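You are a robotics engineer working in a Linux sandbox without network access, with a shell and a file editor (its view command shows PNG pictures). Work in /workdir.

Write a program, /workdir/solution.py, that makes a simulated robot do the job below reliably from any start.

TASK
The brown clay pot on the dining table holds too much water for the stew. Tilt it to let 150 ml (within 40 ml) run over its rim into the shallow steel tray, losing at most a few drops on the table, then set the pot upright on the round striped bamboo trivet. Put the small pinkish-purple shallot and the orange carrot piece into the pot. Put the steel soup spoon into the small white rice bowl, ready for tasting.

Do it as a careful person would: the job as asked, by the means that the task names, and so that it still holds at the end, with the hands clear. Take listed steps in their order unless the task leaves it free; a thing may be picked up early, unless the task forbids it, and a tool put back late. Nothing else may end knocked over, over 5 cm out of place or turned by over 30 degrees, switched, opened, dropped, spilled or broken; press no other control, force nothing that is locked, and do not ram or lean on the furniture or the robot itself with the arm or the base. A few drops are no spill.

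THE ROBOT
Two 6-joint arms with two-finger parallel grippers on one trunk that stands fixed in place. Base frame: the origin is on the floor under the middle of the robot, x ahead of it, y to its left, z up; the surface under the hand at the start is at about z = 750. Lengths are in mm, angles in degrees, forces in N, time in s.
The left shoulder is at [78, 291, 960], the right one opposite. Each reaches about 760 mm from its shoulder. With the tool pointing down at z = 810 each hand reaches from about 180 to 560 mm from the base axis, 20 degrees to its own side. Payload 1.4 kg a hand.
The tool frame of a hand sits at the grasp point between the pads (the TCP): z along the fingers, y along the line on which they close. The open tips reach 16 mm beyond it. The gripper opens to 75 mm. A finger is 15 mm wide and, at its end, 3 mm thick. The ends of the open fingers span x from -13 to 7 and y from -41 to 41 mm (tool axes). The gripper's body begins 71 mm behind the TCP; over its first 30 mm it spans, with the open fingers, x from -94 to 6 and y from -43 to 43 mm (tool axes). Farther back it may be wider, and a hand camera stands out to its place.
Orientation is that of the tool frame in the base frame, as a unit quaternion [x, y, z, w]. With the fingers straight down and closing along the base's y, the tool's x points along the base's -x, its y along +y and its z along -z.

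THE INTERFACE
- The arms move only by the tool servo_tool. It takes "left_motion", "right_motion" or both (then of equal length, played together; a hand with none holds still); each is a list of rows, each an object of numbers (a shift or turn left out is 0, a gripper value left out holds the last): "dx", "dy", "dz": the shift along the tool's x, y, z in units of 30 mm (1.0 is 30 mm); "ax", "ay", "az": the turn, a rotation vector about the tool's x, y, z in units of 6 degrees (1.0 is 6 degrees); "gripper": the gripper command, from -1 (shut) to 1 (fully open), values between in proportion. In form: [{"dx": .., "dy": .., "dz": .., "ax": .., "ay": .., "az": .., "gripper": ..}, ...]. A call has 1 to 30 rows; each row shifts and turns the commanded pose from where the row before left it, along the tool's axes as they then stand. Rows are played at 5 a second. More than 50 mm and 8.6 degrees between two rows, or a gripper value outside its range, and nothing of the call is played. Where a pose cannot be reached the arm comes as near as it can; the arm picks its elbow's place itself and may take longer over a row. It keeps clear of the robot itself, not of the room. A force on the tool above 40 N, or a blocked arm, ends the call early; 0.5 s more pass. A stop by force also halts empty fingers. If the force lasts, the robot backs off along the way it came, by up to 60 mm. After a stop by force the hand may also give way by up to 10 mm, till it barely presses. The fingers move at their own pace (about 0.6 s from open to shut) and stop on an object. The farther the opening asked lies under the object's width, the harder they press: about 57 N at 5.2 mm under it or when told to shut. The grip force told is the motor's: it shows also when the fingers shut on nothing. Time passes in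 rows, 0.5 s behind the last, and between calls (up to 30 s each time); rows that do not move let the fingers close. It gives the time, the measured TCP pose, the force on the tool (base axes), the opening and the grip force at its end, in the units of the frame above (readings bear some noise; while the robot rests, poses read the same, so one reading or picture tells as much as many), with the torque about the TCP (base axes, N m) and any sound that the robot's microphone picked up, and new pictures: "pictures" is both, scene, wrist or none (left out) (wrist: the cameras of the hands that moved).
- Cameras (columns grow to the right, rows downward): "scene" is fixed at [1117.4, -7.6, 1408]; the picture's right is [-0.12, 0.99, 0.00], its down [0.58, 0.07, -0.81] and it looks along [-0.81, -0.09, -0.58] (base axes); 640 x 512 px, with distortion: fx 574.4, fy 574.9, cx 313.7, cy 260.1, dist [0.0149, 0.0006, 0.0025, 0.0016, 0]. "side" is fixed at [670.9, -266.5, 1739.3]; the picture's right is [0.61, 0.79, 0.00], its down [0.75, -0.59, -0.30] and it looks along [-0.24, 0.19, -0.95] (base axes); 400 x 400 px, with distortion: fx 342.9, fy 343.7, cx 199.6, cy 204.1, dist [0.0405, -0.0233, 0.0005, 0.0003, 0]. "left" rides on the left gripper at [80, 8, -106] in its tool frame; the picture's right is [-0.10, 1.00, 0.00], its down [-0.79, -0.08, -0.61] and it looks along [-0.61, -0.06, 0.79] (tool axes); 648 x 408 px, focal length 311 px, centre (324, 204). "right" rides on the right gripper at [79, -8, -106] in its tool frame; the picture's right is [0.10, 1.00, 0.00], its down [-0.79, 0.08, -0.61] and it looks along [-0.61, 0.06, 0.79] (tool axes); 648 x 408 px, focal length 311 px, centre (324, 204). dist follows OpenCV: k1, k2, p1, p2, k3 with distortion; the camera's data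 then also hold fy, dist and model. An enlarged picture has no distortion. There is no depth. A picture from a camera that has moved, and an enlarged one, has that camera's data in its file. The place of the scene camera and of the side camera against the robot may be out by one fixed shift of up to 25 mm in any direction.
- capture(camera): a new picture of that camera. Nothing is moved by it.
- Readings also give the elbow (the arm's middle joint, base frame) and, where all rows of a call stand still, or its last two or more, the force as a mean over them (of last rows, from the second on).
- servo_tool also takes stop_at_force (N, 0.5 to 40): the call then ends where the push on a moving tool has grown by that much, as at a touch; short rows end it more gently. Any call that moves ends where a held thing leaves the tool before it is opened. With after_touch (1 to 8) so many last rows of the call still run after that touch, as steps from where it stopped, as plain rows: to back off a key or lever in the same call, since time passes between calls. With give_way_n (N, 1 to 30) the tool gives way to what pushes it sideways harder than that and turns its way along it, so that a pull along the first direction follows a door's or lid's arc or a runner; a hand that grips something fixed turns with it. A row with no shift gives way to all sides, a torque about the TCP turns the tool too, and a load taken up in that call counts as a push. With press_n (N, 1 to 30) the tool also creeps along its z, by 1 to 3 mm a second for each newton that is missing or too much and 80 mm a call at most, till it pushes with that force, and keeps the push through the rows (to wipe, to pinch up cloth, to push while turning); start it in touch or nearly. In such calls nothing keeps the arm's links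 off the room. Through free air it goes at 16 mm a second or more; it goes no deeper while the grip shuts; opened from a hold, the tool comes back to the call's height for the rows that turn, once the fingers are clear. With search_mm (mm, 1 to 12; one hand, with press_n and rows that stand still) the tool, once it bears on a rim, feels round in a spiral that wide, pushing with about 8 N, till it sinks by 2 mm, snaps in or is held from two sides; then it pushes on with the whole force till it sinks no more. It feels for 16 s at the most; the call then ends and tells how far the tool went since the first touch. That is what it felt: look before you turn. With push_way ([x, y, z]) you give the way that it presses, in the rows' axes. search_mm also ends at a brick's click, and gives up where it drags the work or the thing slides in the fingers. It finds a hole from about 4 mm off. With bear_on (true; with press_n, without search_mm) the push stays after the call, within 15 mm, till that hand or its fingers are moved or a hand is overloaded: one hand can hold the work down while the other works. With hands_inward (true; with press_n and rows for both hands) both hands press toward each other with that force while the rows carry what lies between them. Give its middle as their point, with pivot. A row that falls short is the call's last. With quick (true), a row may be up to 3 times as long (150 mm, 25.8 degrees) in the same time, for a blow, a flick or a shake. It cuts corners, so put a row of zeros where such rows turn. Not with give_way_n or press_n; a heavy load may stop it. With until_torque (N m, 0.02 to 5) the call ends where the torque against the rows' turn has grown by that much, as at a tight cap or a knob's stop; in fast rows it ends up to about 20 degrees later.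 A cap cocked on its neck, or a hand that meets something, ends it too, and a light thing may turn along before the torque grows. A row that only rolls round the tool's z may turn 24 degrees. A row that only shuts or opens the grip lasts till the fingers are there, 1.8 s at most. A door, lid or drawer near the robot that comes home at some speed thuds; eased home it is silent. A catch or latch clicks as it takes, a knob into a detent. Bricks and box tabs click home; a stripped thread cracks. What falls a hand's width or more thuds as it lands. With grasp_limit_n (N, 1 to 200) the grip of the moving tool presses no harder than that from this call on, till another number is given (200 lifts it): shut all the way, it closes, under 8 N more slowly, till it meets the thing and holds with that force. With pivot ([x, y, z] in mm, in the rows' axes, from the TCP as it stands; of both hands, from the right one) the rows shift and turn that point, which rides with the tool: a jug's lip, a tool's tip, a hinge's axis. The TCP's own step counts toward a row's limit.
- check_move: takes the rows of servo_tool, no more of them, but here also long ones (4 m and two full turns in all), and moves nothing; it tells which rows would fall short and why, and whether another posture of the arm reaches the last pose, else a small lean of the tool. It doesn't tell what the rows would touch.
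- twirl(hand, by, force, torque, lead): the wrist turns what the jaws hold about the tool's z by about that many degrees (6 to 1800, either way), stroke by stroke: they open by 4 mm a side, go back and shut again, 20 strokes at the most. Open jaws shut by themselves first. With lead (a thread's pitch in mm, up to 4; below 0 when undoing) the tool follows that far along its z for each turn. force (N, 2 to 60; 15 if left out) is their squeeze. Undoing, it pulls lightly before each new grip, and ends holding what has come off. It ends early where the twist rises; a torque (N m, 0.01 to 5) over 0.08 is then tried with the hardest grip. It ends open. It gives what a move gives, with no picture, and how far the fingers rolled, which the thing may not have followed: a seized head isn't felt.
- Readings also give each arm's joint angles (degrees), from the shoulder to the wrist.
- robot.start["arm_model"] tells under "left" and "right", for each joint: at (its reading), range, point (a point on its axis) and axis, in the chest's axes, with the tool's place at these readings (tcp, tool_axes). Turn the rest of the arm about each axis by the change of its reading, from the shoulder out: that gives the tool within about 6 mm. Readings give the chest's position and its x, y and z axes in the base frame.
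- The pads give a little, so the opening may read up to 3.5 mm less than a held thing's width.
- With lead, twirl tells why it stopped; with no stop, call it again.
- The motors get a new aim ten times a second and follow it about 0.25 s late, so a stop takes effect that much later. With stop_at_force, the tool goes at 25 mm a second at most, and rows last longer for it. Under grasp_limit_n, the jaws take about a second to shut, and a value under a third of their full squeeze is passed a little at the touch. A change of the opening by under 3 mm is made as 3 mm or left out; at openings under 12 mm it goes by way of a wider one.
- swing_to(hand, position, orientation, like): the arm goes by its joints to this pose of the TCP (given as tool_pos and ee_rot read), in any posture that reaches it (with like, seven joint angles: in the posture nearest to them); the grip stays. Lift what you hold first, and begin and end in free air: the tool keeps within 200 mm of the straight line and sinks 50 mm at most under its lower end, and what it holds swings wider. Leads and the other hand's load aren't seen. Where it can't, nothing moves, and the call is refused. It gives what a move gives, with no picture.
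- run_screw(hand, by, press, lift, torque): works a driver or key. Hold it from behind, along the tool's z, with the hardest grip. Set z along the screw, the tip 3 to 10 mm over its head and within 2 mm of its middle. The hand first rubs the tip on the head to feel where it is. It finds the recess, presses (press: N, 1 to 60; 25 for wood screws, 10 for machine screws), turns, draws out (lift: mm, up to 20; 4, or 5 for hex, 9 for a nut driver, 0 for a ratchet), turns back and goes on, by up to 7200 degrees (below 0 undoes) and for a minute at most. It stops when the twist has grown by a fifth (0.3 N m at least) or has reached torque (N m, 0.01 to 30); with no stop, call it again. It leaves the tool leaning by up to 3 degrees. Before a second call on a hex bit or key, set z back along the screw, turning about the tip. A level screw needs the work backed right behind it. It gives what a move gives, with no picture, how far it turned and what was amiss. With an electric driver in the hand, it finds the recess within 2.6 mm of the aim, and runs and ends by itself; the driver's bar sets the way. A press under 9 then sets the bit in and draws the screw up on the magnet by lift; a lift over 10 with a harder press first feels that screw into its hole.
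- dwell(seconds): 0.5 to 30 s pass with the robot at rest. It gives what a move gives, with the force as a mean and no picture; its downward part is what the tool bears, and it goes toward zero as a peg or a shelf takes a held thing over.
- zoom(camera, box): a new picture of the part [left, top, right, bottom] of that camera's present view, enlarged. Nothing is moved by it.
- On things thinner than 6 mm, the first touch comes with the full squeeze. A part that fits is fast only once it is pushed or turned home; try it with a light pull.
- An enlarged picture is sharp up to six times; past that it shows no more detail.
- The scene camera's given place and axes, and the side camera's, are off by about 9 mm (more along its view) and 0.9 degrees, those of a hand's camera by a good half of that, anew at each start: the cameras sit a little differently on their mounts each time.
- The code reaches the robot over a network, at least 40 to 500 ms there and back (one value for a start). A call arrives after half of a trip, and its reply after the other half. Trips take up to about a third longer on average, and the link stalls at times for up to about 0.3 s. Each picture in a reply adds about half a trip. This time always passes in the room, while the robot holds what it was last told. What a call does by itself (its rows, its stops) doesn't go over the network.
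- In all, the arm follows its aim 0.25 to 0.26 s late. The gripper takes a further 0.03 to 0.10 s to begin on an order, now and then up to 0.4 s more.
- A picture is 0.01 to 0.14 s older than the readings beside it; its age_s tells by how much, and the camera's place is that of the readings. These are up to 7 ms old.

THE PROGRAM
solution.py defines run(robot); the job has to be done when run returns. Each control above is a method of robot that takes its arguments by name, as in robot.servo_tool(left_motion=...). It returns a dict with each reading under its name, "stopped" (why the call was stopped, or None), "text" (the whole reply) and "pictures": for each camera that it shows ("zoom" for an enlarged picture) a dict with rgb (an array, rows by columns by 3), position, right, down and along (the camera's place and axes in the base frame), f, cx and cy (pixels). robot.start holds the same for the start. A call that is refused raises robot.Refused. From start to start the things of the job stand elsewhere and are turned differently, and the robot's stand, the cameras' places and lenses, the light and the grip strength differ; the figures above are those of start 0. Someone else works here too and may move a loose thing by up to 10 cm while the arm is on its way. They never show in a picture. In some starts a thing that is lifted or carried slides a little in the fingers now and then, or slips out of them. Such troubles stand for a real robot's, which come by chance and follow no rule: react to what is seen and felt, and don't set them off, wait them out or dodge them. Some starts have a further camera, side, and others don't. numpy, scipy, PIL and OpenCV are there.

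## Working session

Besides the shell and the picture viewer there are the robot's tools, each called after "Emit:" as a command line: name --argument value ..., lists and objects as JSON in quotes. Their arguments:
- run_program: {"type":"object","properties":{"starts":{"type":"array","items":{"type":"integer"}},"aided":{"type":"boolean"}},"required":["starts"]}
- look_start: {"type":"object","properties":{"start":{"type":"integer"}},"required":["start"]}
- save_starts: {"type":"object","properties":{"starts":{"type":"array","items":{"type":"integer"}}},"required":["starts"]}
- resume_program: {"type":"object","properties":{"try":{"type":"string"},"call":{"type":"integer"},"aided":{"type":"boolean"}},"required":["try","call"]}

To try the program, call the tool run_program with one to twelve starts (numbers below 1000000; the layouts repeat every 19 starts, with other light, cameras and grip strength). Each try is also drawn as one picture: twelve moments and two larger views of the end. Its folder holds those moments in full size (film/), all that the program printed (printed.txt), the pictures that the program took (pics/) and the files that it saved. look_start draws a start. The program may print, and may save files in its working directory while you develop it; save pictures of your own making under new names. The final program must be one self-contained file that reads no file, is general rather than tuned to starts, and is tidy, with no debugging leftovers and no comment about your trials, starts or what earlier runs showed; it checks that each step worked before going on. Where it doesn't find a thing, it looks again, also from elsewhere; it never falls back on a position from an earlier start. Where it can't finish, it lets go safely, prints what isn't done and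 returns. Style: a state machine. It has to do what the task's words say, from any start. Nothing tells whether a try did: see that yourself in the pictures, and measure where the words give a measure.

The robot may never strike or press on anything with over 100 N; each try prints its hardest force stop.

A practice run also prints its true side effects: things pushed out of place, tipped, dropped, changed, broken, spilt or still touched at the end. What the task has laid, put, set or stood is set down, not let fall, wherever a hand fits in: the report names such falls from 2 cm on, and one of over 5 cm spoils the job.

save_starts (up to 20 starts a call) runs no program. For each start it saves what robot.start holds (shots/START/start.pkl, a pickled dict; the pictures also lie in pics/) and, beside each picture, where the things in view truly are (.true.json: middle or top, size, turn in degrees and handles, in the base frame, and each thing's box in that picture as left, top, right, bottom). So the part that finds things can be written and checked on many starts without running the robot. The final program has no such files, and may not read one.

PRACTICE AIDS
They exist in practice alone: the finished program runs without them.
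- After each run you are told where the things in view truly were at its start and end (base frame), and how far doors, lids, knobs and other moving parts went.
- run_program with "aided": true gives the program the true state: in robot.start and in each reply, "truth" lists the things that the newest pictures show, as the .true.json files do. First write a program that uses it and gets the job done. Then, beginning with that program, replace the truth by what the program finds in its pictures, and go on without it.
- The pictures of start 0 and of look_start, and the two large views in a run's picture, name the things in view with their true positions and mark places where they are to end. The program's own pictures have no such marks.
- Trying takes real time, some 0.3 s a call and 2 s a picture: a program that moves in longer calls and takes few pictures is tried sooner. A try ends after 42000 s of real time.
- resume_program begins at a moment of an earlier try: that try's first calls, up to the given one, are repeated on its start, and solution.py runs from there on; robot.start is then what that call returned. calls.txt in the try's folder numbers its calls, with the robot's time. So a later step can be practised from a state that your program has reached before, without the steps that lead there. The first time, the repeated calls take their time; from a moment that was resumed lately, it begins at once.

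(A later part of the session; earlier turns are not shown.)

```bash
cd /workdir/dev; wc -l src/*.py; cat src/10_geometry.py src/20_kinematics.py
```

```text
  131 src/10_geometry.py
   79 src/20_kinematics.py
  171 src/30_views.py
   44 src/33_hand.py
  185 src/35_things.py
   62 src/37_food.py
  114 src/39_water.py
  221 src/40_arm.py
  300 src/50_plans.py
  727 src/60_job.py
 2034 total
import contextlib
import itertools
from collections import Counter
from dataclasses import dataclass
from typing import Callable

import cv2
import numpy as np
from scipy import ndimage, optimize
from scipy.spatial.transform import Rotation

# ----------------------------------------------------------------------------
# Geometry. Poses are 4 x 4 matrices; lengths are in mm and angles in degrees.
# ----------------------------------------------------------------------------

UP = np.array([0.0, 0.0, 1.0])


def unit(v):
    v = np.asarray(v, float)
    return v / np.maximum(np.linalg.norm(v, axis=-1, keepdims=True), 1e-9)


def wrap(angle, period=360):
    return (angle + period / 2) % period - period / 2


def heading(v):
    return np.degrees(np.arctan2(v[..., 1], v[..., 0]))


def ring(angle, radius=1.0, z=0.0):
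    a = np.radians(angle)
    return np.stack(np.broadcast_arrays(radius * np.cos(a), radius * np.sin(a), z), -1)


def turn(vector):
    """The pose that turns by a rotation vector (or by each of several)."""
    vector = np.asarray(vector, float)
    out = np.zeros(vector.shape[:-1] + (4, 4))
    matrices = Rotation.from_rotvec(vector.reshape(-1, 3), degrees=True).as_matrix()
    out[..., :3, :3] = matrices.reshape(vector.shape[:-1] + (3, 3))
    out[..., 3, 3] = 1
    return out


def spin(axis, angle):
    return turn(np.multiply.outer(angle, np.eye(3)["xyz".index(axis)]))


def shift(vector):
    vector = np.asarray(vector, float)
    out = np.tile(np.eye(4), vector.shape[:-1] + (1, 1))
    out[..., :3, 3] = vector
    return out


def place(pose):
    return pose[..., :3, 3]


def attitude(pose):
    return shift(-place(pose)) @ pose


def turn_of(pose):
    return Rotation.from_matrix(pose[:3, :3]).as_rotvec(degrees=True)


def inverse(pose):
    return np.linalg.inv(pose)


def carry(pose, points):
    return np.asarray(points, float) @ pose[:3, :3].T + pose[:3, 3]


def spread_out(poses, body):
    """The points of a body (rows of x, y, z and radius) at each of several poses."""
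    return np.einsum("...ij,pj->...pi", poses[..., :3, :3], body[:, :3]) + place(poses)[..., None, :]


def swing(a, b):
    """The shortest turn that takes direction a to direction b."""
    a, b = unit(a), unit(b)
    axis = np.cross(a, b)
    return turn(unit(axis) * np.degrees(np.arctan2(np.linalg.norm(axis), a @ b)))


def tilt_of(pose):
    return np.degrees(np.arccos(np.clip(pose[..., 2, 2], -1, 1)))


def yaw_of(pose):
    return heading(upright(pose)[:3, 0])


def upright(pose):
    return shift(place(pose)) @ swing(pose[:3, 2], UP) @ attitude(pose)


def raised(pose, height):
    return shift([0, 0, height]) @ pose


def blend(a, b, share):
    """Poses on the straight way from a to b."""
    share = np.asarray(share, float)[..., None]
    rotation = turn(share * turn_of(inverse(a) @ b))
    return shift(place(a) + share * (place(b) - place(a))) @ attitude(a) @ rotation


def apart(a, b):
    return np.linalg.norm(place(a) - place(b)), np.linalg.norm(turn_of(inverse(a) @ b))


def span(a, b):
    """The distance between two poses over the table."""
    return np.linalg.norm((place(a) - place(b))[:2])


def slide(a, b):
    """The level shift that takes pose a to pose b."""
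    return shift((place(b) - place(a)) * [1, 1, 0])


def eased(count):
    u = np.arange(1, count + 1) / count
    return u * u * (3 - 2 * u)




# ----------------------------------------------------------------------------
# The arms' build.
# ----------------------------------------------------------------------------

SIGN = {"left": -1, "right": 1}
UPPER_ARM, FOREARM, FOREARM_BEND, WRIST_LINK = 264.0, 252.25, 13.76, 74.0
WRIST_TO_TCP = np.array([44.0, 0.0, 166.3])
JOINT_LOW = np.array([-100.0, -20.0, 24.0, -80.0, 12.0, -116.0])
JOINT_HIGH = np.array([120.0, 100.0, 150.0, 82.0, 168.0, 116.0])
STIFFNESS = np.array([80.0, 80.0, 80.0, 10.0, 10.0, 10.0]) * 1000    # N mm a radian
SHELF_FRONT, SHELF_MIDDLE, SHELF_HALF = 170.0, 830.0, 30.0           # the shelf that bears the arms
KEPT_CLEAR = np.array([[80, 0, -106, 12], [0, 0, 0, 21], [-44, 0, -75, 67], [-44, 0, -166, 82]], float)


def shoulder(side):
    return np.array([60.0, -300.0 * SIGN[side], 960.0])


def chain(side, joints):
    """The frames of the six joints and of the tool. Joints may be stacked."""
    q, s = np.moveaxis(np.asarray(joints, float), -1, 0), SIGN[side]
    links = [shift(shoulder(side)) @ spin("z", s * q[0]),
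             shift([20, 0, 0]) @ spin("y", q[1]),
             shift([0, 0, UPPER_ARM]) @ spin("y", q[2] - FOREARM_BEND),
             shift([0, 0, FOREARM]) @ spin("y", q[3] + FOREARM_BEND),
             shift([0, 0, WRIST_LINK]) @ spin("x", s * (q[4] - 90)),
             spin("z", s * q[5]),
             shift(WRIST_TO_TCP)]
    return list(itertools.accumulate(links, np.matmul))


def tool_at(side, joints):
    return chain(side, joints)[-1]


def joints_for(side, pose):
    """The joint angles for a tool pose, or for each of several."""
    s, axes = SIGN[side], pose[..., :3, :3]
    wrist = place(pose) - axes @ WRIST_TO_TCP - shoulder(side)
    azimuth = heading(wrist)
    local = spin("z", -azimuth)[..., :3, :3] @ axes
    pitch = np.arctan2(local[..., 0, 2], local[..., 2, 2]) % (2 * np.pi)
    sway = -np.arcsin(local[..., 1, 2].clip(-1, 1))
    roll = np.arctan2(local[..., 1, 0], local[..., 1, 1])
    out = np.hypot(wrist[..., 0], wrist[..., 1]) - 20 - WRIST_LINK * np.sin(pitch)
    up = wrist[..., 2] - WRIST_LINK * np.cos(pitch)
    cosine = (out ** 2 + up ** 2 - UPPER_ARM ** 2 - FOREARM ** 2) / (2 * UPPER_ARM * FOREARM)
    bend = np.arccos(cosine.clip(-1, 1)) - np.maximum(cosine - 1, 0) * 5
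    lift = np.arctan2(out, up) - np.arctan2(FOREARM * np.sin(bend), UPPER_ARM + FOREARM * np.cos(bend))
    lift, elbow = np.degrees(lift), np.degrees(bend) + FOREARM_BEND
    return np.stack([s * azimuth, lift, elbow, np.degrees(pitch) - lift - elbow,
                     90 + s * np.degrees(sway), s * np.degrees(roll)], -1)


def off_shelf(points):
    return np.hypot(np.maximum(points[..., 0] - SHELF_FRONT, 0),
                    np.maximum(np.abs(points[..., 2] - SHELF_MIDDLE) - SHELF_HALF, 0))


def leeway(side, joints):
    """How many degrees the arm is from a joint's limit, or from being held off the shelf."""
    gap = (off_shelf(spread_out(tool_at(side, joints), KEPT_CLEAR)) - KEPT_CLEAR[:, 3]).min(-1)
    return np.minimum(np.minimum(joints - JOINT_LOW, JOINT_HIGH - joints).min(-1), 2 + gap / 2)


def sag(side, joints, weight, point):
    """The degrees by which each joint gives under a weight at a point of the tool frame."""
    frames, s = chain(side, joints), SIGN[side]
    centre = place(frames[-1] @ shift(point))
    torques = [sign * (frame[..., :3, k] * np.cross(UP, centre - place(frame))).sum(-1)
               for frame, k, sign in zip(frames, (2, 1, 1, 1, 0, 2), (s, 1, 1, 1, s, s))]
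    return np.degrees(np.stack(torques, -1) * np.asarray(weight)[..., None] / STIFFNESS)


def pointing_down(yaw, lean=0.0, sway=0.0):
    """A tool attitude: the camera looks toward yaw, and the fingers lean that way."""
    return spin("z", yaw) @ spin("y", 180.0 - np.asarray(lean)) @ spin("x", sway)
```

```bash
cd /workdir/dev; cat src/60_job.py | head -420
```

```text
# ----------------------------------------------------------------------------
# The job, as a state machine. Each state returns the next one.
# ----------------------------------------------------------------------------

WANTED_ML, LEAST_ML = 150.0, 120.0
POT_WEIGHT, WATER_WEIGHT = 4.6, 0.00981     # N, and N a ml
FOOD_GRIP, SPOON_GRIP, FULL_GRIP = 12.0, 30.0, 200.0
WIDTHS = {POT: (SHUT, 14), SPOON: (4, 17), SHALLOT: (15, 38), CARROT: (15, 33)}      # of a good grip
TABLE_MIDDLE, TABLE_HALF = np.array([420.0, 0.0, TABLE]), (270, 470)
ATTEMPTS = 7

POUR = "pour 150 ml into the tray"
STAND = "stand the pot on the trivet"
ADD_SHALLOT = "put the shallot into the pot"
ADD_CARROT = "put the carrot piece into the pot"
LAY_SPOON = "put the spoon into the rice bowl"
FOODS = {ADD_SHALLOT: SHALLOT, ADD_CARROT: CARROT}


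def losses(before, after):
    """By how many ml the water has sunk, for each camera that saw it both times."""
    return [before[name] - after[name] for name in before if before[name] and after.get(name)]


class Job:
    def __init__(self, robot):
        self.robot = robot
        self.arms = [Arm(robot, side) for side in ("right", "left")]
        self.cameras = [FixedCamera(robot, name) for name in ("scene", "side") if name in robot.start["pictures"]]
        self.todo = [POUR, STAND, ADD_SHALLOT, ADD_CARROT, LAY_SPOON]
        self.things, self.items = {}, {}        # last known poses of the dishes and of the food
        self.arm = self.arms[0]                 # the arm at work
        self.held, self.hold = None, None       # what it holds, and its pose in the tool frame
        self.full, self.poured = None, 0.0      # ml in the pot at first, and ml let out
        self.first_marks, self.marks = {}, {}   # ml that each camera saw: at first, and before a pour
        self.meant = 0.0                        # ml that the last pour should have let out
        self.lip = self.direction = None        # of the pour: in the pot's frame and in the room
        self.cleared = TABLE_MIDDLE             # the place from which the pot was taken
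        self.spoon_yaw = None                   # the way in which the spoon is laid into the bowl
        self.passes = 0                         # how often the pot was set down on the way

    def run(self):
        state, failures, endings = self.survey, Counter(), iter((self.give_up, self.put_down_here))
        while state is not None:
            note('STATE', state.__name__)  #DEV
            try:
                state = state()
            except (Trouble, self.robot.Refused) as trouble:
                print(f"Trouble: {trouble}.")
                note('TROUBLE', trouble)  #DEV
                failures[len(self.todo), self.held] += 1
                state = self.recover if max(failures.values()) < ATTEMPTS else next(endings, None)
        print("Not done: " + "; ".join(self.todo) + "." if self.todo else "The job is done.")

    def next_step(self):
        if not self.todo:
            return self.review
        if not {POT, TRAY, TRIVET, BOWL} <= {*self.things, self.held}:
            return self.survey
        take, bring = {POUR: (self.take_pot, self.carry_to_tray),
                       STAND: (self.take_pot, self.stand_pot),
                       ADD_SHALLOT: (self.spot_food, self.drop_food),
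                       ADD_CARROT: (self.spot_food, self.drop_food),
                       LAY_SPOON: (self.take_spoon, self.lay_spoon)}[self.todo[0]]
        return take if self.held is None else bring

    def finish_step(self):
        self.todo.pop(0)
        return self.next_step()

    # Handling ----------------------------------------------------------------

    def other_arm(self):
        return next(arm for arm in self.arms if arm is not self.arm)

    def use(self, arm):
        self.arm = arm
        self.other_arm().park()

    def hover(self, goal_at, look, **options):
        """Stops short of a goal and looks, until the goal stays put; returns the goal and the last view."""
        goal = goal_at()
        for farther in (0, 0, 35, 0):
            spot = backed(goal) @ shift([0, 0, -farther])
            self.arm.travel(spot if self.arm.leeway(spot) > 2 else backed(goal), **options)
            view = look()
            aimed, goal = goal, goal_at()
            if view is not None and np.all(np.less(apart(aimed, goal), (22, 15))):
                return goal, view
        raise Trouble("the hand's camera does not show the thing where it should be")

    def descend(self, goal):
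        start, near = self.arm.hand, goal @ shift([0, 0, -22])
        self.arm.approach(near)
        if apart(self.arm.hand, near)[0] > 9:
            self.arm.line(start)
            raise Trouble("something is in the hand's way")
        self.arm.line(goal, pace=7.0, touching=True)

    def close_on(self, thing, force, *stages):
        self.arm.grip(*stages, 0, force=force)
        note('closed', self.arm.width)  #DEV
        if not WIDTHS[thing][0] < self.arm.width < WIDTHS[thing][1]:
            raise Trouble(f"the fingers have missed the {thing.name}")
        self.held = thing

    def check_grip(self):
        if self.arm.width < WIDTHS[self.held][0]:
            name, self.held, self.arm.load = self.held.name, None, NO_LOAD
            raise Trouble(f"the {name} has slipped out of the fingers")

    def let_go(self, opening):
        self.arm.grip(opening)
        self.held, self.arm.load = None, NO_LOAD
        self.arm.unsettle(3.0)
        self.arm.line(backed(self.arm.hand))

    # Looking -----------------------------------------------------------------

    def top_of(self, kind, pose):
        """The height of a thing's top, by what it stands on."""
        for base, lift in ((TRIVET, TRIVET_HEIGHT), (TRAY, TRAY_FLOOR - TABLE)):
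            if kind is POT and base in self.things and span(pose, self.things[base]) < 70:
                return TABLE + lift + kind.height
        return TABLE + kind.height

    def flat(self, kind, pose):
        return raised(upright(pose), self.top_of(kind, pose) - pose[2, 3])

    def blank_pot(self, view):
        pot = self.arm.hand @ self.hold if self.held is POT else self.things.get(POT)
        if pot is not None:
            view.hide(carry(pot, np.vstack([ring(AROUND, POT_OUTSIDE + 3, z) for z in (2, -POT_HEIGHT)])))
        return view

    def seen_by(self, camera, kind):
        """Where a fixed camera shows a thing, and the enlarged view of it; None if it does not."""
        height, tilt = (4.0, 0.5) if camera.levelled else (15.0, 1.5)
        spread = [10, 10, height, tilt, tilt, 4 if kind.period else 0]
        clear = self.blank_pot if self.held is POT else lambda view: view
        for rough, score in likely_poses(clear(camera.view()), kind, TABLE_MIDDLE + UP * kind.height, TABLE_HALF):
            zoom = camera.close_up(place(rough), kind.radius + 25) if score > 0.3 else None
            if zoom is not None:
                pose, support = kind.outline.fit([clear(zoom)], rough, spread, 12, least=0.55)
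                note('zoomed', camera.name, kind.name, place(pose), yaw_of(pose), score, support)  #DEV
                if support > (0.62 if kind is TRIVET else 0.74):
                    return pose @ spin("z", handle_turn(zoom, pose)[0] if kind is POT else 0.0), zoom
        return None

    def glance(self, kind):
        """Renews a thing's place from the fixed cameras; tells whether one showed it."""
        for camera in self.cameras:
            found = self.seen_by(camera, kind)
            if found:
                self.things[kind] = self.flat(kind, found[0])
                return True
        return False

    def make_way(self):
        self.other_arm().park()
        if self.held is None:
            self.arm.park()

    def visit(self, spot, distance=160.0):
        """Takes a hand to where it looks down on a spot; tells whether one can."""
        arms = self.arms if self.held is None else [self.arm]
        worth, arm, pose = max((plan_vantage(arm, spot, distance, self.things) for arm in arms),
                               key=lambda plan: plan[0])
        if worth < FEASIBLE or self.held is POT:
            return False
        self.use(arm)
        arm.travel(pose, opening=FULL_OPENING if self.held is None else None)
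        return True

    def vantages(self, near):
        """Visits spots all over the table, those near a point first."""
        spots = patch((300, 430, 560), (-300, -100, 100, 300)) + UP * TABLE
        return filter(self.visit, sorted(spots, key=lambda spot: np.linalg.norm((spot - near)[:2])))

    def find(self, kind):
        """Finds a thing; the hands make way or go searching if need be."""
        if self.glance(kind):
            return
        self.make_way()
        if self.glance(kind):
            return
        for spot in self.vantages(place(self.things[kind]) if kind in self.things else TABLE_MIDDLE):
            if self.look_at(kind, shift(spot), 170):
                return
        raise Trouble(f"the {kind.name} is not to be seen")

    def look_at(self, kind, near, half=120):
        """Renews a thing's place from the hand's camera; returns the view if it showed it."""
        view, middle = self.arm.view(), np.r_[near[:2, 3], self.top_of(kind, near)]
        spread = [12, 12, 3, 0.3, 0.3, 4] if kind is SPOON else [15, 15, 15, 4, 4, 4 if kind.period else 0]
        pose, support, score = best_match(view, kind, middle, (half, half), spread, 16)
        note('look', kind.name, pose if pose is None else place(pose), support, score)  #DEV
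        if support < 0.62 or score < 0.2:
            return None
        if kind is POT:
            turned, clearness = handle_turn(view, pose)
            as_before = yaw_of(self.things[POT]) - yaw_of(pose) if POT in self.things else turned
            pose = pose @ spin("z", as_before if clearness < 0.3 or abs(wrap(turned - as_before, 180)) < 15 else turned)
        if kind is not SPOON:
            pose = self.arm.align(pose, UP, self.top_of(kind, pose))
        self.things[kind] = self.flat(kind, pose)
        view.frame = self.things[kind] @ inverse(pose) @ self.arm.hand @ self.arm.eye
        return view

    def sight(self, kind):
        """The hand's view of a thing. If it does not show it, the thing is found anew."""
        view = self.look_at(kind, self.things[kind])
        if view is None:
            arm = self.arm
            self.find(kind)
            self.use(arm)
        return view

    def confirm(self, kind):
        """Renews the place of a thing that the pot partly hides; tells whether it was seen."""
        known = self.things[kind]
        zooms = (camera.close_up(place(known), kind.radius + 40) for camera in self.cameras if camera.levelled)
        for view in filter(None, zooms):
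            pose, support = kind.outline.fit([self.blank_pot(view)], known,
                                             [8, 8, 1, 0.3, 0.3, 2 if kind.period else 0], 14, least=0.3)
            note('confirm', kind.name, place(pose) - place(known), support)  #DEV
            if support > 0.5:
                self.things[kind] = self.flat(kind, pose)
                return True
        return self.glance(kind)

    def pot_from_room(self, pot, spread, reach):
        """The scene camera's enlarged view of the pot and the pose of its rim; None if that is unclear."""
        camera = self.cameras[0]
        zoom = camera.close_up(place(pot), POT.radius + reach) if camera.levelled else None
        if zoom is None:
            return None
        seen, support = POT.outline.fit([zoom], pot, spread, reach)
        note('room', place(seen) - place(pot), tilt_of(seen), support)  #DEV
        return (zoom, seen) if support > 0.55 else None

    def survey(self):
        self.make_way()
        known = None
        for camera in self.cameras:
            found = None if camera.levelled else self.seen_by(camera, POT)
            if found:
                pot, zoom = found
                self.first_marks.setdefault(camera.name, water_seen(zoom, pot))
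                known = place(self.flat(POT, pot)) if known is None else known
                camera.level_by(pot, known)
        for kind in (TRAY, TRIVET, BOWL, POT):
            if kind is not self.held:
                self.find(kind)
        self.glance(SPOON)
        return self.next_step()

    # The pot -----------------------------------------------------------------

    def take_pot(self):
        self.find(POT)
        planned = self.things[POT]
        arm, grip, self.lip = plan_pot_grip(self.arms, self.things, POUR in self.todo)
        self.use(arm)
        _, view = self.hover(lambda: self.things[POT] @ grip, lambda: self.sight(POT), opening=RIM_OPENING)
        pot = self.things[POT]
        if span(pot, planned) > 45 or abs(wrap(yaw_of(pot) - yaw_of(planned))) > 12:
            raise Trouble("the pot is not where it was")
        found = self.pot_from_room(pot, [20, 20, 1.5, 0.3, 0.3, 0], 35)
        self.tie(found[1] if found else planned, pot)
        if self.full is None:
            self.first_marks["hand"] = water_seen(view, pot)
            note('water', self.first_marks)  #DEV
            volumes = list(filter(None, map(self.first_marks.get, ("scene", "hand"))))
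            if not volumes:
                raise Trouble("the water's level is not to be seen")
            self.full = np.mean(volumes)
        if arm.leeway(pot @ grip) < 6:
            raise Trouble("the pot's rim is out of reach on this side")

        arm.approach(pot @ grip, pace=15.0)
        pot, support = POT.outline.fit([arm.view()], pot, [5, 5, 4, 1.5, 1.5, 0], 12)
        note('at rim', place(pot) - place(self.things[POT]), support)  #DEV
        if support < 0.3:
            raise Trouble("the pot is not between the fingers")
        if apart(arm.hand, pot @ grip)[0] > 7:
            arm.line(upright(pot) @ grip, pace=5.0)
        self.hold = inverse(arm.hand) @ pot
        self.close_on(POT, FULL_GRIP, 26, 18)
        self.cleared = place(self.things.pop(POT))
        return self.lift_pot

    def tie(self, seen, known):
        """From now on the fixed cameras agree with the hand on where things are."""
        offset = slide(seen, known)
        for camera in self.cameras:
            camera.move(offset)
        self.things.update({kind: offset @ pose for kind, pose in without(self.things, POT).items()})

    def pot_load(self, pot, water):
        weight = POT_WEIGHT + WATER_WEIGHT * water
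        middle = POT_WEIGHT * -0.62 * POT_HEIGHT * UP + WATER_WEIGHT * water * water_middle(water, pot[2, :3])
        return weight, carry(self.hold, middle / weight)

    def move_pot(self, pots, borne=1.0, waters=None, touching=False):
        """Takes the held pot through poses; borne is the share of its weight that the hand bears."""
        waters = np.full(len(pots), self.full - self.poured) if waters is None else waters
        loads = [(share * weight, point) for share, (weight, point)
                 in zip(np.broadcast_to(borne, len(pots)), map(self.pot_load, pots, waters))]
        self.arm.follow(pots @ inverse(self.hold), loads, touching=touching)
        self.check_grip()

    def check_hold(self):
        """Measures how the pot sits in the fingers; returns the view, in the tool frame, if it shows that."""
        view, start = self.arm.view(), self.hold.copy()
        view.frame, start[1, 3] = self.arm.eye, np.copysign(PINCHED_RADIUS, start[1, 3])
        hold, support = POT.outline.fit([view], start, [6, 0.6, 6, 4, 4, 4], 14, least=0.4)
        note('hold', place(hold), turn_of(inverse(self.hold) @ hold), support, self.arm.width)  #DEV
        if support < 0.55:
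            return None
        self.hold = hold
        return view

    def plumb_pot(self, view):
        """Measures how the held pot leans by its water, which stands level; tells whether the view shows that."""
        pot = self.arm.hand @ self.hold
        up = view and surface_seen(view, self.hold, self.full - self.poured, pot[2, :3])
        if up is not None:
            self.arm.unsettle(3.0)
            self.arm.align(pot @ swing(UP, up), UP, pot[2, 3], vague=8.0)
        note('plumb', up if up is None else np.degrees(np.arccos(up[2])), tilt_of(pot), tilt_of(self.arm.hand @ self.hold))  #DEV
        return up is not None

    def watch_pot(self):
        """Measures how the held pot leans; returns the ml that each camera sees in it."""
        view = self.check_hold()
        found = self.pot_from_room(self.arm.hand @ self.hold, [6, 6, 6, 2.5, 2.5, 2.5], 16)
        if not found:
            self.plumb_pot(view)
            return {}
        zoom, seen = found
        pot = self.arm.align(self.arm.hand @ self.hold, seen[:3, 2], seen[2, 3], vague=8.0)
        marks = {"scene": water_seen(zoom, seen, seen[2, :3]), "hand": view and water_seen(view, self.hold, pot[2, :3])}
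        note('watch', carry(pot, [0, 0, -30]), tilt_of(pot), {k: v and round(v) for k, v in marks.items()})  #DEV
        return marks

    def lift_pot(self):
        """Takes up the weight, leaning a little against the way the pot will droop."""
        start, grip = self.arm.hand @ self.hold, place(inverse(self.hold))
        self.arm.unsettle(6.0)
        goal = raised(upright(start), 24) @ shift(grip) @ turn(-2.5 * np.cross(UP, ring(self.lip))) @ shift(-grip)
        self.move_pot(blend(start, goal, np.r_[np.zeros(3), eased(8)]), np.r_[eased(7), np.ones(4)], touching=True)
        return self.level_pot

    def level_pot(self):
        """Brings the pot upright at the height for carrying, and nearer if the arm is at full stretch."""
        self.watch_pot()
        pot = self.arm.hand @ self.hold
        inward = np.outer((0, 10, 20, 30), unit((shoulder(self.arm.side) - place(pot)) * [1, 1, 0]))
        goals = shift(inward) @ raised(upright(pot), TABLE + CARRY_HEIGHT + POT_HEIGHT + 6 - pot[2, 3])
        goal = goals[np.argmax(np.minimum(self.arm.leeway(goals @ inverse(self.hold)), 10))]
        self.move_pot(blend(pot, goal, eased(max(6, int(tilt_of(pot) / 1.4)))))
        return self.next_step()

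    def carry_pot(self, goal):
        self.move_pot(plan_carry(self.arm, self.arm.hand @ self.hold, goal, inverse(self.hold), self.things))
        self.marks = self.watch_pot()

    def carry_over(self, kind, goal_at):
        """Carries the pot to a goal over a thing that is seen to be there; returns the goal, or None."""
        self.glance(kind)
        start, looked_twice = upright(self.arm.hand @ self.hold), False
        for _ in range(4):
            expected, goal = self.things[kind], goal_at()
            if goal is None:
                return None
            self.carry_pot(goal)
            if self.confirm(kind) or looked_twice:
                if span(expected, self.things[kind]) < 18:
                    return slide(expected, self.things[kind]) @ goal
            else:
                self.carry_pot(start)
                self.find(kind)
                looked_twice = True
        raise Trouble(f"the {kind.name} does not stay in its place")

    def carry_to_tray(self):
        def goal_at():
            tray, grip = self.things[TRAY], inverse(self.hold)
            merits = (pour_merits(self.arm, grip, self.lip, self.things)
                      - 0.002 * self.arm.effort(pouring(tray, YAWS, self.lip, 0.0) @ grip))
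            self.direction = YAWS[np.argmax(merits)]
            note('direction', self.direction, wrap(self.direction - yaw_of(tray), 180), merits.max())  #DEV
            return pouring(tray, self.direction, self.lip, 0.0) if merits.max() > FEASIBLE else None

        return self.pass_pot if self.carry_over(TRAY, goal_at) is None else self.pour

    def tilt_now(self):
        return np.degrees(np.arcsin((self.arm.hand @ self.hold)[:3, 2] @ ring(self.direction)))

    def tilt_through(self, tilts):
        """Tilts the pot over the tray, mending in the first rows what its pose is off."""
        tray, pot = self.things[TRAY], self.arm.hand @ self.hold
        start = pouring(tray, self.direction, self.lip, self.tilt_now())
        mend = inverse(start) @ blend(pot, start, np.r_[eased(6), np.ones(len(tilts) - 6)])
        waters = volumes_left(self.full - self.poured, tilts)
        self.poured = self.full - waters[-1]
        self.move_pot(pouring(tray, self.direction, self.lip, tilts) @ mend, waters=waters, touching=True)

    def tilt_to(self, tilt):
        now = self.tilt_now()
        self.tilt_through(now + (tilt - now) * eased(max(8, int(abs(tilt - now) / 1.4))))

    def pour(self):
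        water, tray = self.full - self.poured, self.things[TRAY]
        self.meant = WANTED_ML - self.poured
        for margin in (7.0, 3.5):
            self.tilt_to(brim_tilt(water) - margin)
            if not self.plumb_pot(self.check_hold()):
                self.watch_pot()
```

```bash
cd /workdir/dev; sed -n 421,730p src/60_job.py
```

```text
        self.confirm(TRAY)
        if span(tray, self.things[TRAY]) > 15:
            raise Trouble("the tray has been moved")
        tilts = pour_tilts(self.tilt_now(), water, water - self.meant)
        note('tilts', tilts[0], tilts.max())  #DEV
        self.tilt_through(tilts)
        self.robot.dwell(seconds=2.5)
        self.tilt_to(0.0)
        return self.check_pour

    def check_pour(self):
        self.robot.dwell(seconds=1.0)
        before, self.marks = self.marks, self.watch_pot()
        seen = losses(before, self.marks)
        note('losses', seen, self.poured)  #DEV
        if len(seen) > 1 and self.poured - self.meant + max(seen) < LEAST_ML - 15:
            self.poured += max(seen) - self.meant
            raise Trouble(f"only {self.poured:.0f} ml have been poured")
        return self.finish_step()

    def set_pot_down(self, goal):
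        start = self.arm.hand @ self.hold
        self.move_pot(blend(start, raised(goal, -3), np.r_[eased(11), np.ones(4)]),
                      np.r_[np.ones(9), 1 - eased(6)], touching=True)
        self.things[POT] = goal
        self.let_go(RIM_OPENING)

    def stand_pot(self):
        def goal_at():
            pots, grip = on_trivet(self.things[TRIVET]), inverse(self.hold)
            merits = (stand_merits(self.arm, pots, grip, without(self.things, TRIVET))
                      - 0.001 * self.arm.effort(pots @ grip))
            note('stand', merits.max())  #DEV
            return raised(pots[np.argmax(merits)], CARRY_HEIGHT - TRIVET_HEIGHT) if merits.max() > FEASIBLE else None

        self.glance(BOWL)
        goal = self.carry_over(TRIVET, goal_at)
        if goal is None:
            return self.pass_pot
        self.set_pot_down(raised(goal, TRIVET_HEIGHT - CARRY_HEIGHT))
        return self.check_pot

    def rest_pot(self, taker):
        self.glance(SPOON)
        goal = plan_pot_rest(self.arm, taker, inverse(self.hold), self.things, self.cleared)
        self.carry_pot(raised(goal, CARRY_HEIGHT))
        self.set_pot_down(goal)

    def pass_pot(self):
        """Stands the pot on the table, to be taken again with a grip or a hand that reaches."""
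        self.rest_pot(self.other_arm() if self.todo[0] == STAND else self.arm)
        self.passes += 1
        if self.passes > 1:
            raise Trouble("the pot had to be set down again")
        return self.next_step()

    def check_pot(self):
        view = self.sight(POT)
        pot = self.things[POT]
        self.confirm(TRIVET)
        note('off centre', span(pot, self.things[TRIVET]))  #DEV
        if min(span(pot, on_trivet(self.things[TRIVET])[0]) + 8, span(pot, self.things[TRIVET])) > 19:
            raise Trouble("the pot does not stand on the middle of the trivet")
        marks = {"hand": view and water_seen(view, pot)}
        found = self.pot_from_room(pot, [8, 8, 1.5, 0.3, 0.3, 0], 16)
        if found:
            marks["scene"] = water_seen(*found)
        seen = losses(self.first_marks, marks)
        note('water after', marks, seen)  #DEV
        if seen and max(seen) < LEAST_ML - 4 and self.todo[1:2] == [ADD_SHALLOT]:
            self.poured = np.mean(seen)
            self.todo.insert(0, POUR)
            raise Trouble(f"only {self.poured:.0f} ml have been poured")
        print(f"About {np.mean(seen or [self.poured]):.0f} ml have been poured.")
        return self.finish_step()

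    # The food ----------------------------------------------------------------

    def note_food(self, view):
        """Renews the places of the pieces of food that a view shows whole in the bowl."""
        bowl, eye = self.things[BOWL], place(view.frame)
        for food in FOODS.values():
            for pose in food.sightings(view, bowl[2, 3] + BOWL_INSIDE[0, 1])[::-1]:
                share = (bowl[2, 3] - pose[2, 3]) / (eye[2] - pose[2, 3])
                over_rim = shift(place(pose) + share * (eye - place(pose)))
                if span(pose, bowl) < BOWL_RIM - 12 and span(over_rim, bowl) < BOWL_RIM - 0.6 * food.width:
                    self.items[food] = pose
        note('foods', {f.name: place(p) for f, p in self.items.items()})  #DEV

    def in_pot(self, food, view):
        """Tells whether a view shows a piece of food in the pot, where the water pales it; notes its place."""
        pot = self.things[POT]
        for level in (0.0, level_for(self.full - self.poured)):
            view.show_only(carry(pot, ring(AROUND, POT_INSIDE - 2, level)))
        poses = food.sightings(view, pot[2, 3] + POT_FLOOR, faded=0.7)
        note('in pot', [place(p) - place(pot) for p in poses])  #DEV
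        if poses:
            self.items[food] = poses[0]
        return bool(poses)

    def on_table(self, food, view, near, within):
        """Tells whether a view shows a piece of food on the table near a place, and notes where."""
        poses = [pose for pose in food.sightings(view, TABLE) if span(pose, near) < within
                 and all(span(pose, self.things[kind]) > 55 for kind in (POT, BOWL))]
        if poses:
            self.items[food] = min(poses, key=lambda pose: span(pose, near))
        return bool(poses)

    def look_into(self, kind):
        """A steep view from the hand into the bowl or the pot."""
        for _ in range(3):
            aimed = self.things[kind]
            if not self.visit(place(aimed) - 40 * UP, 115.0):
                break
            view = self.sight(kind)
            if view is not None and span(aimed, self.things[kind]) < 30:
                return view
        raise Trouble(f"no hand can look into the {kind.name}")

    def spot_food(self):
        food = FOODS[self.todo[0]]
        self.glance(BOWL)
        view = self.look_into(BOWL)
        self.items = {other: pose for other, pose in without(self.items, food).items()
                      if span(pose, self.things[POT]) < POT_RIM}
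        self.note_food(view)
        return self.pick_food if food in self.items else self.seek_food

    def seek_food(self):
        """Looks for a piece of food that has left the bowl: in the pot, then on the table."""
        food, bowl = FOODS[self.todo[0]], self.things[BOWL]
        if self.in_pot(food, self.look_into(POT)):
            return self.finish_step()
        self.make_way()
        for camera in self.cameras:
            if self.on_table(food, camera.view(), bowl, 450) and self.visit(place(self.items[food]), 130.0):
                if self.on_table(food, self.arm.view(), self.items[food], 60):
                    return self.pick_food
        for spot in self.vantages(place(bowl)):
            if self.on_table(food, self.arm.view(), shift(spot), 170):
                return self.pick_food
        raise Trouble(f"the {food.name} is not to be seen")

    def pick_food(self):
        food = FOODS[self.todo[0]]

        def goal_at():
            goal, worth = plan_food_grip(self.arm, food, self.items, self.things)
            note('food grip', worth, 180 - tilt_of(goal))  #DEV
            if worth < FEASIBLE:
                raise Trouble(f"there is no room to grip the {food.name}")
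            return goal

        def look():
            bowl = self.things[BOWL]
            if span(self.items[food], bowl) > BOWL_RIM - 12:
                view = self.arm.view()
                return view if self.on_table(food, view, self.items[food], 120) else None
            view = self.sight(BOWL)
            if span(bowl, self.things[BOWL]) > 15:
                raise Trouble("the rice bowl has been moved")
            self.items.update({other: slide(bowl, self.things[BOWL]) @ pose for other, pose in self.items.items()
                               if span(pose, bowl) < BOWL_RIM})
            if view is not None:
                self.note_food(view)
            return view

        if plan_food_grip(self.arm, food, self.items, self.things)[1] < FEASIBLE:
            self.use(self.other_arm())
        self.descend(self.hover(goal_at, look, opening=food_opening(food))[0])
        self.close_on(food, FOOD_GRIP)
        self.arm.line(backed(self.arm.hand))
        self.check_grip()
        return self.next_step()

    def drop_food(self):
        food = self.held

        def goal_at():
            self.check_grip()
            goal, worth = plan_food_drop(self.arm, food, self.items, self.things)
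            if worth < FEASIBLE:
                raise Trouble("the pot is out of reach")
            return goal

        self.descend(self.hover(goal_at, lambda: self.sight(POT))[0])
        self.check_grip()
        self.let_go(food_opening(food))
        return self.check_food

    def check_food(self):
        food, view = FOODS[self.todo[0]], self.sight(POT)
        if not (view and self.in_pot(food, view) or self.in_pot(food, self.look_into(POT))):
            raise Trouble(f"the {food.name} is not to be seen in the pot")
        return self.finish_step()

    # The spoon ---------------------------------------------------------------

    def take_spoon(self):
        if self.spoon_yaw is not None and not self.glance(SPOON) and self.shows_spoon(self.look_into(BOWL)):
            return self.finish_step()
        self.find(SPOON)
        planned = self.things[SPOON]
        arm, grip = plan_spoon_grip(self.arms, self.things)
        self.use(arm)

        def goal_at():
            if np.any(np.greater(apart(self.things[SPOON], planned), (50, 20))):
                raise Trouble("the spoon is not where it was")
            return self.things[SPOON] @ grip

        self.descend(self.hover(goal_at, lambda: self.sight(SPOON), opening=SPOON_OPENING)[0])
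        self.hold = inverse(grip)
        self.close_on(SPOON, SPOON_GRIP)
        del self.things[SPOON]
        arm.line(backed(arm.hand))
        self.check_grip()
        return self.next_step()

    def lay_spoon(self):
        grip = inverse(self.hold)
        if plan_spoon_lay(self.arm, grip, self.things)[1] < FEASIBLE:
            return self.pass_spoon

        def goal_at():
            self.check_grip()
            spoon, worth = plan_spoon_lay(self.arm, grip, self.things)
            if worth < FEASIBLE:
                raise Trouble("the rice bowl is out of reach")
            self.spoon_yaw = yaw_of(spoon)
            return spoon @ grip

        self.descend(self.hover(goal_at, lambda: self.sight(BOWL))[0])
        self.check_grip()
        self.let_go(SPOON_OPENING)
        return self.check_spoon

    def rest_spoon(self, taker):
        grip = inverse(self.hold)
        spoon = plan_spoon_rest(self.arm, taker, grip, self.things, self.cleared)
        self.arm.travel(backed(spoon @ grip))
        self.descend(spoon @ grip)
        self.things[SPOON] = spoon
        self.let_go(SPOON_OPENING)

    def pass_spoon(self):
        """Lays the spoon on the table for the other hand to take."""
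        self.rest_spoon(self.other_arm())
        self.use(self.other_arm())
        return self.next_step()

    def shows_spoon(self, view):
        """Tells whether a view shows the spoon in the bowl."""
        spoons = spoon_in_bowl(self.things[BOWL], self.spoon_yaw + np.array([0, -15, 15, -30, 30]))
        note('spoon in bowl', view and SPOON_EDGES.fit([view], spoons[0], [6, 6, 4, 4, 4, 8], 14, least=0.5)[1])  #DEV
        return view is not None and any(SPOON_EDGES.fit([view], spoon, [6, 6, 4, 4, 4, 8], 14, least=0.5)[1] > 0.62
                                        for spoon in spoons)

    def check_spoon(self):
        if not (self.shows_spoon(self.sight(BOWL)) or self.shows_spoon(self.look_into(BOWL))):
            raise Trouble("the spoon is not to be seen in the rice bowl")
        return self.finish_step()

    # Endings -----------------------------------------------------------------

    def recover(self):
        if self.held is not None:
            self.arm.grip(0)
            self.check_grip()
            if self.held is POT:
                return self.level_pot
        elif self.arm.hand[2, 3] < TABLE + 75:
            self.let_go(max(self.arm.width + 10, RIM_OPENING))
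        return self.next_step()

    def review(self):
        """Clears the hands away and sees that the pot still stands on the trivet."""
        self.make_way()
        if self.glance(POT) and span(self.things[POT], self.things[TRIVET]) > 35:
            self.todo.append(STAND)
            raise Trouble("the pot has left the trivet")
        return None

    def give_up(self):
        if self.held is POT:
            self.rest_pot(self.arm)
        elif self.held is SPOON:
            self.rest_spoon(self.arm)
        elif self.held is not None:
            self.visit(self.cleared * [1, 1, 0] + UP * TABLE, 110.0)
        return self.put_down_here

    def put_down_here(self):
        """Lowers what is still held until it stands, lets go and clears the hands away."""
        arm = self.arm
        if self.held is not None:
            bottom = (arm.hand @ self.hold)[2, 3] - POT_HEIGHT if self.held is POT else arm.hand[2, 3] - 22
            arm.lower(bottom - TABLE)
            self.let_go(arm.width + 20)
        elif arm.hand[2, 3] < TABLE + 75:
            self.let_go(max(arm.width + 10, RIM_OPENING))
        self.make_way()
        return None


def run(robot):
    Job(robot).run()
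```

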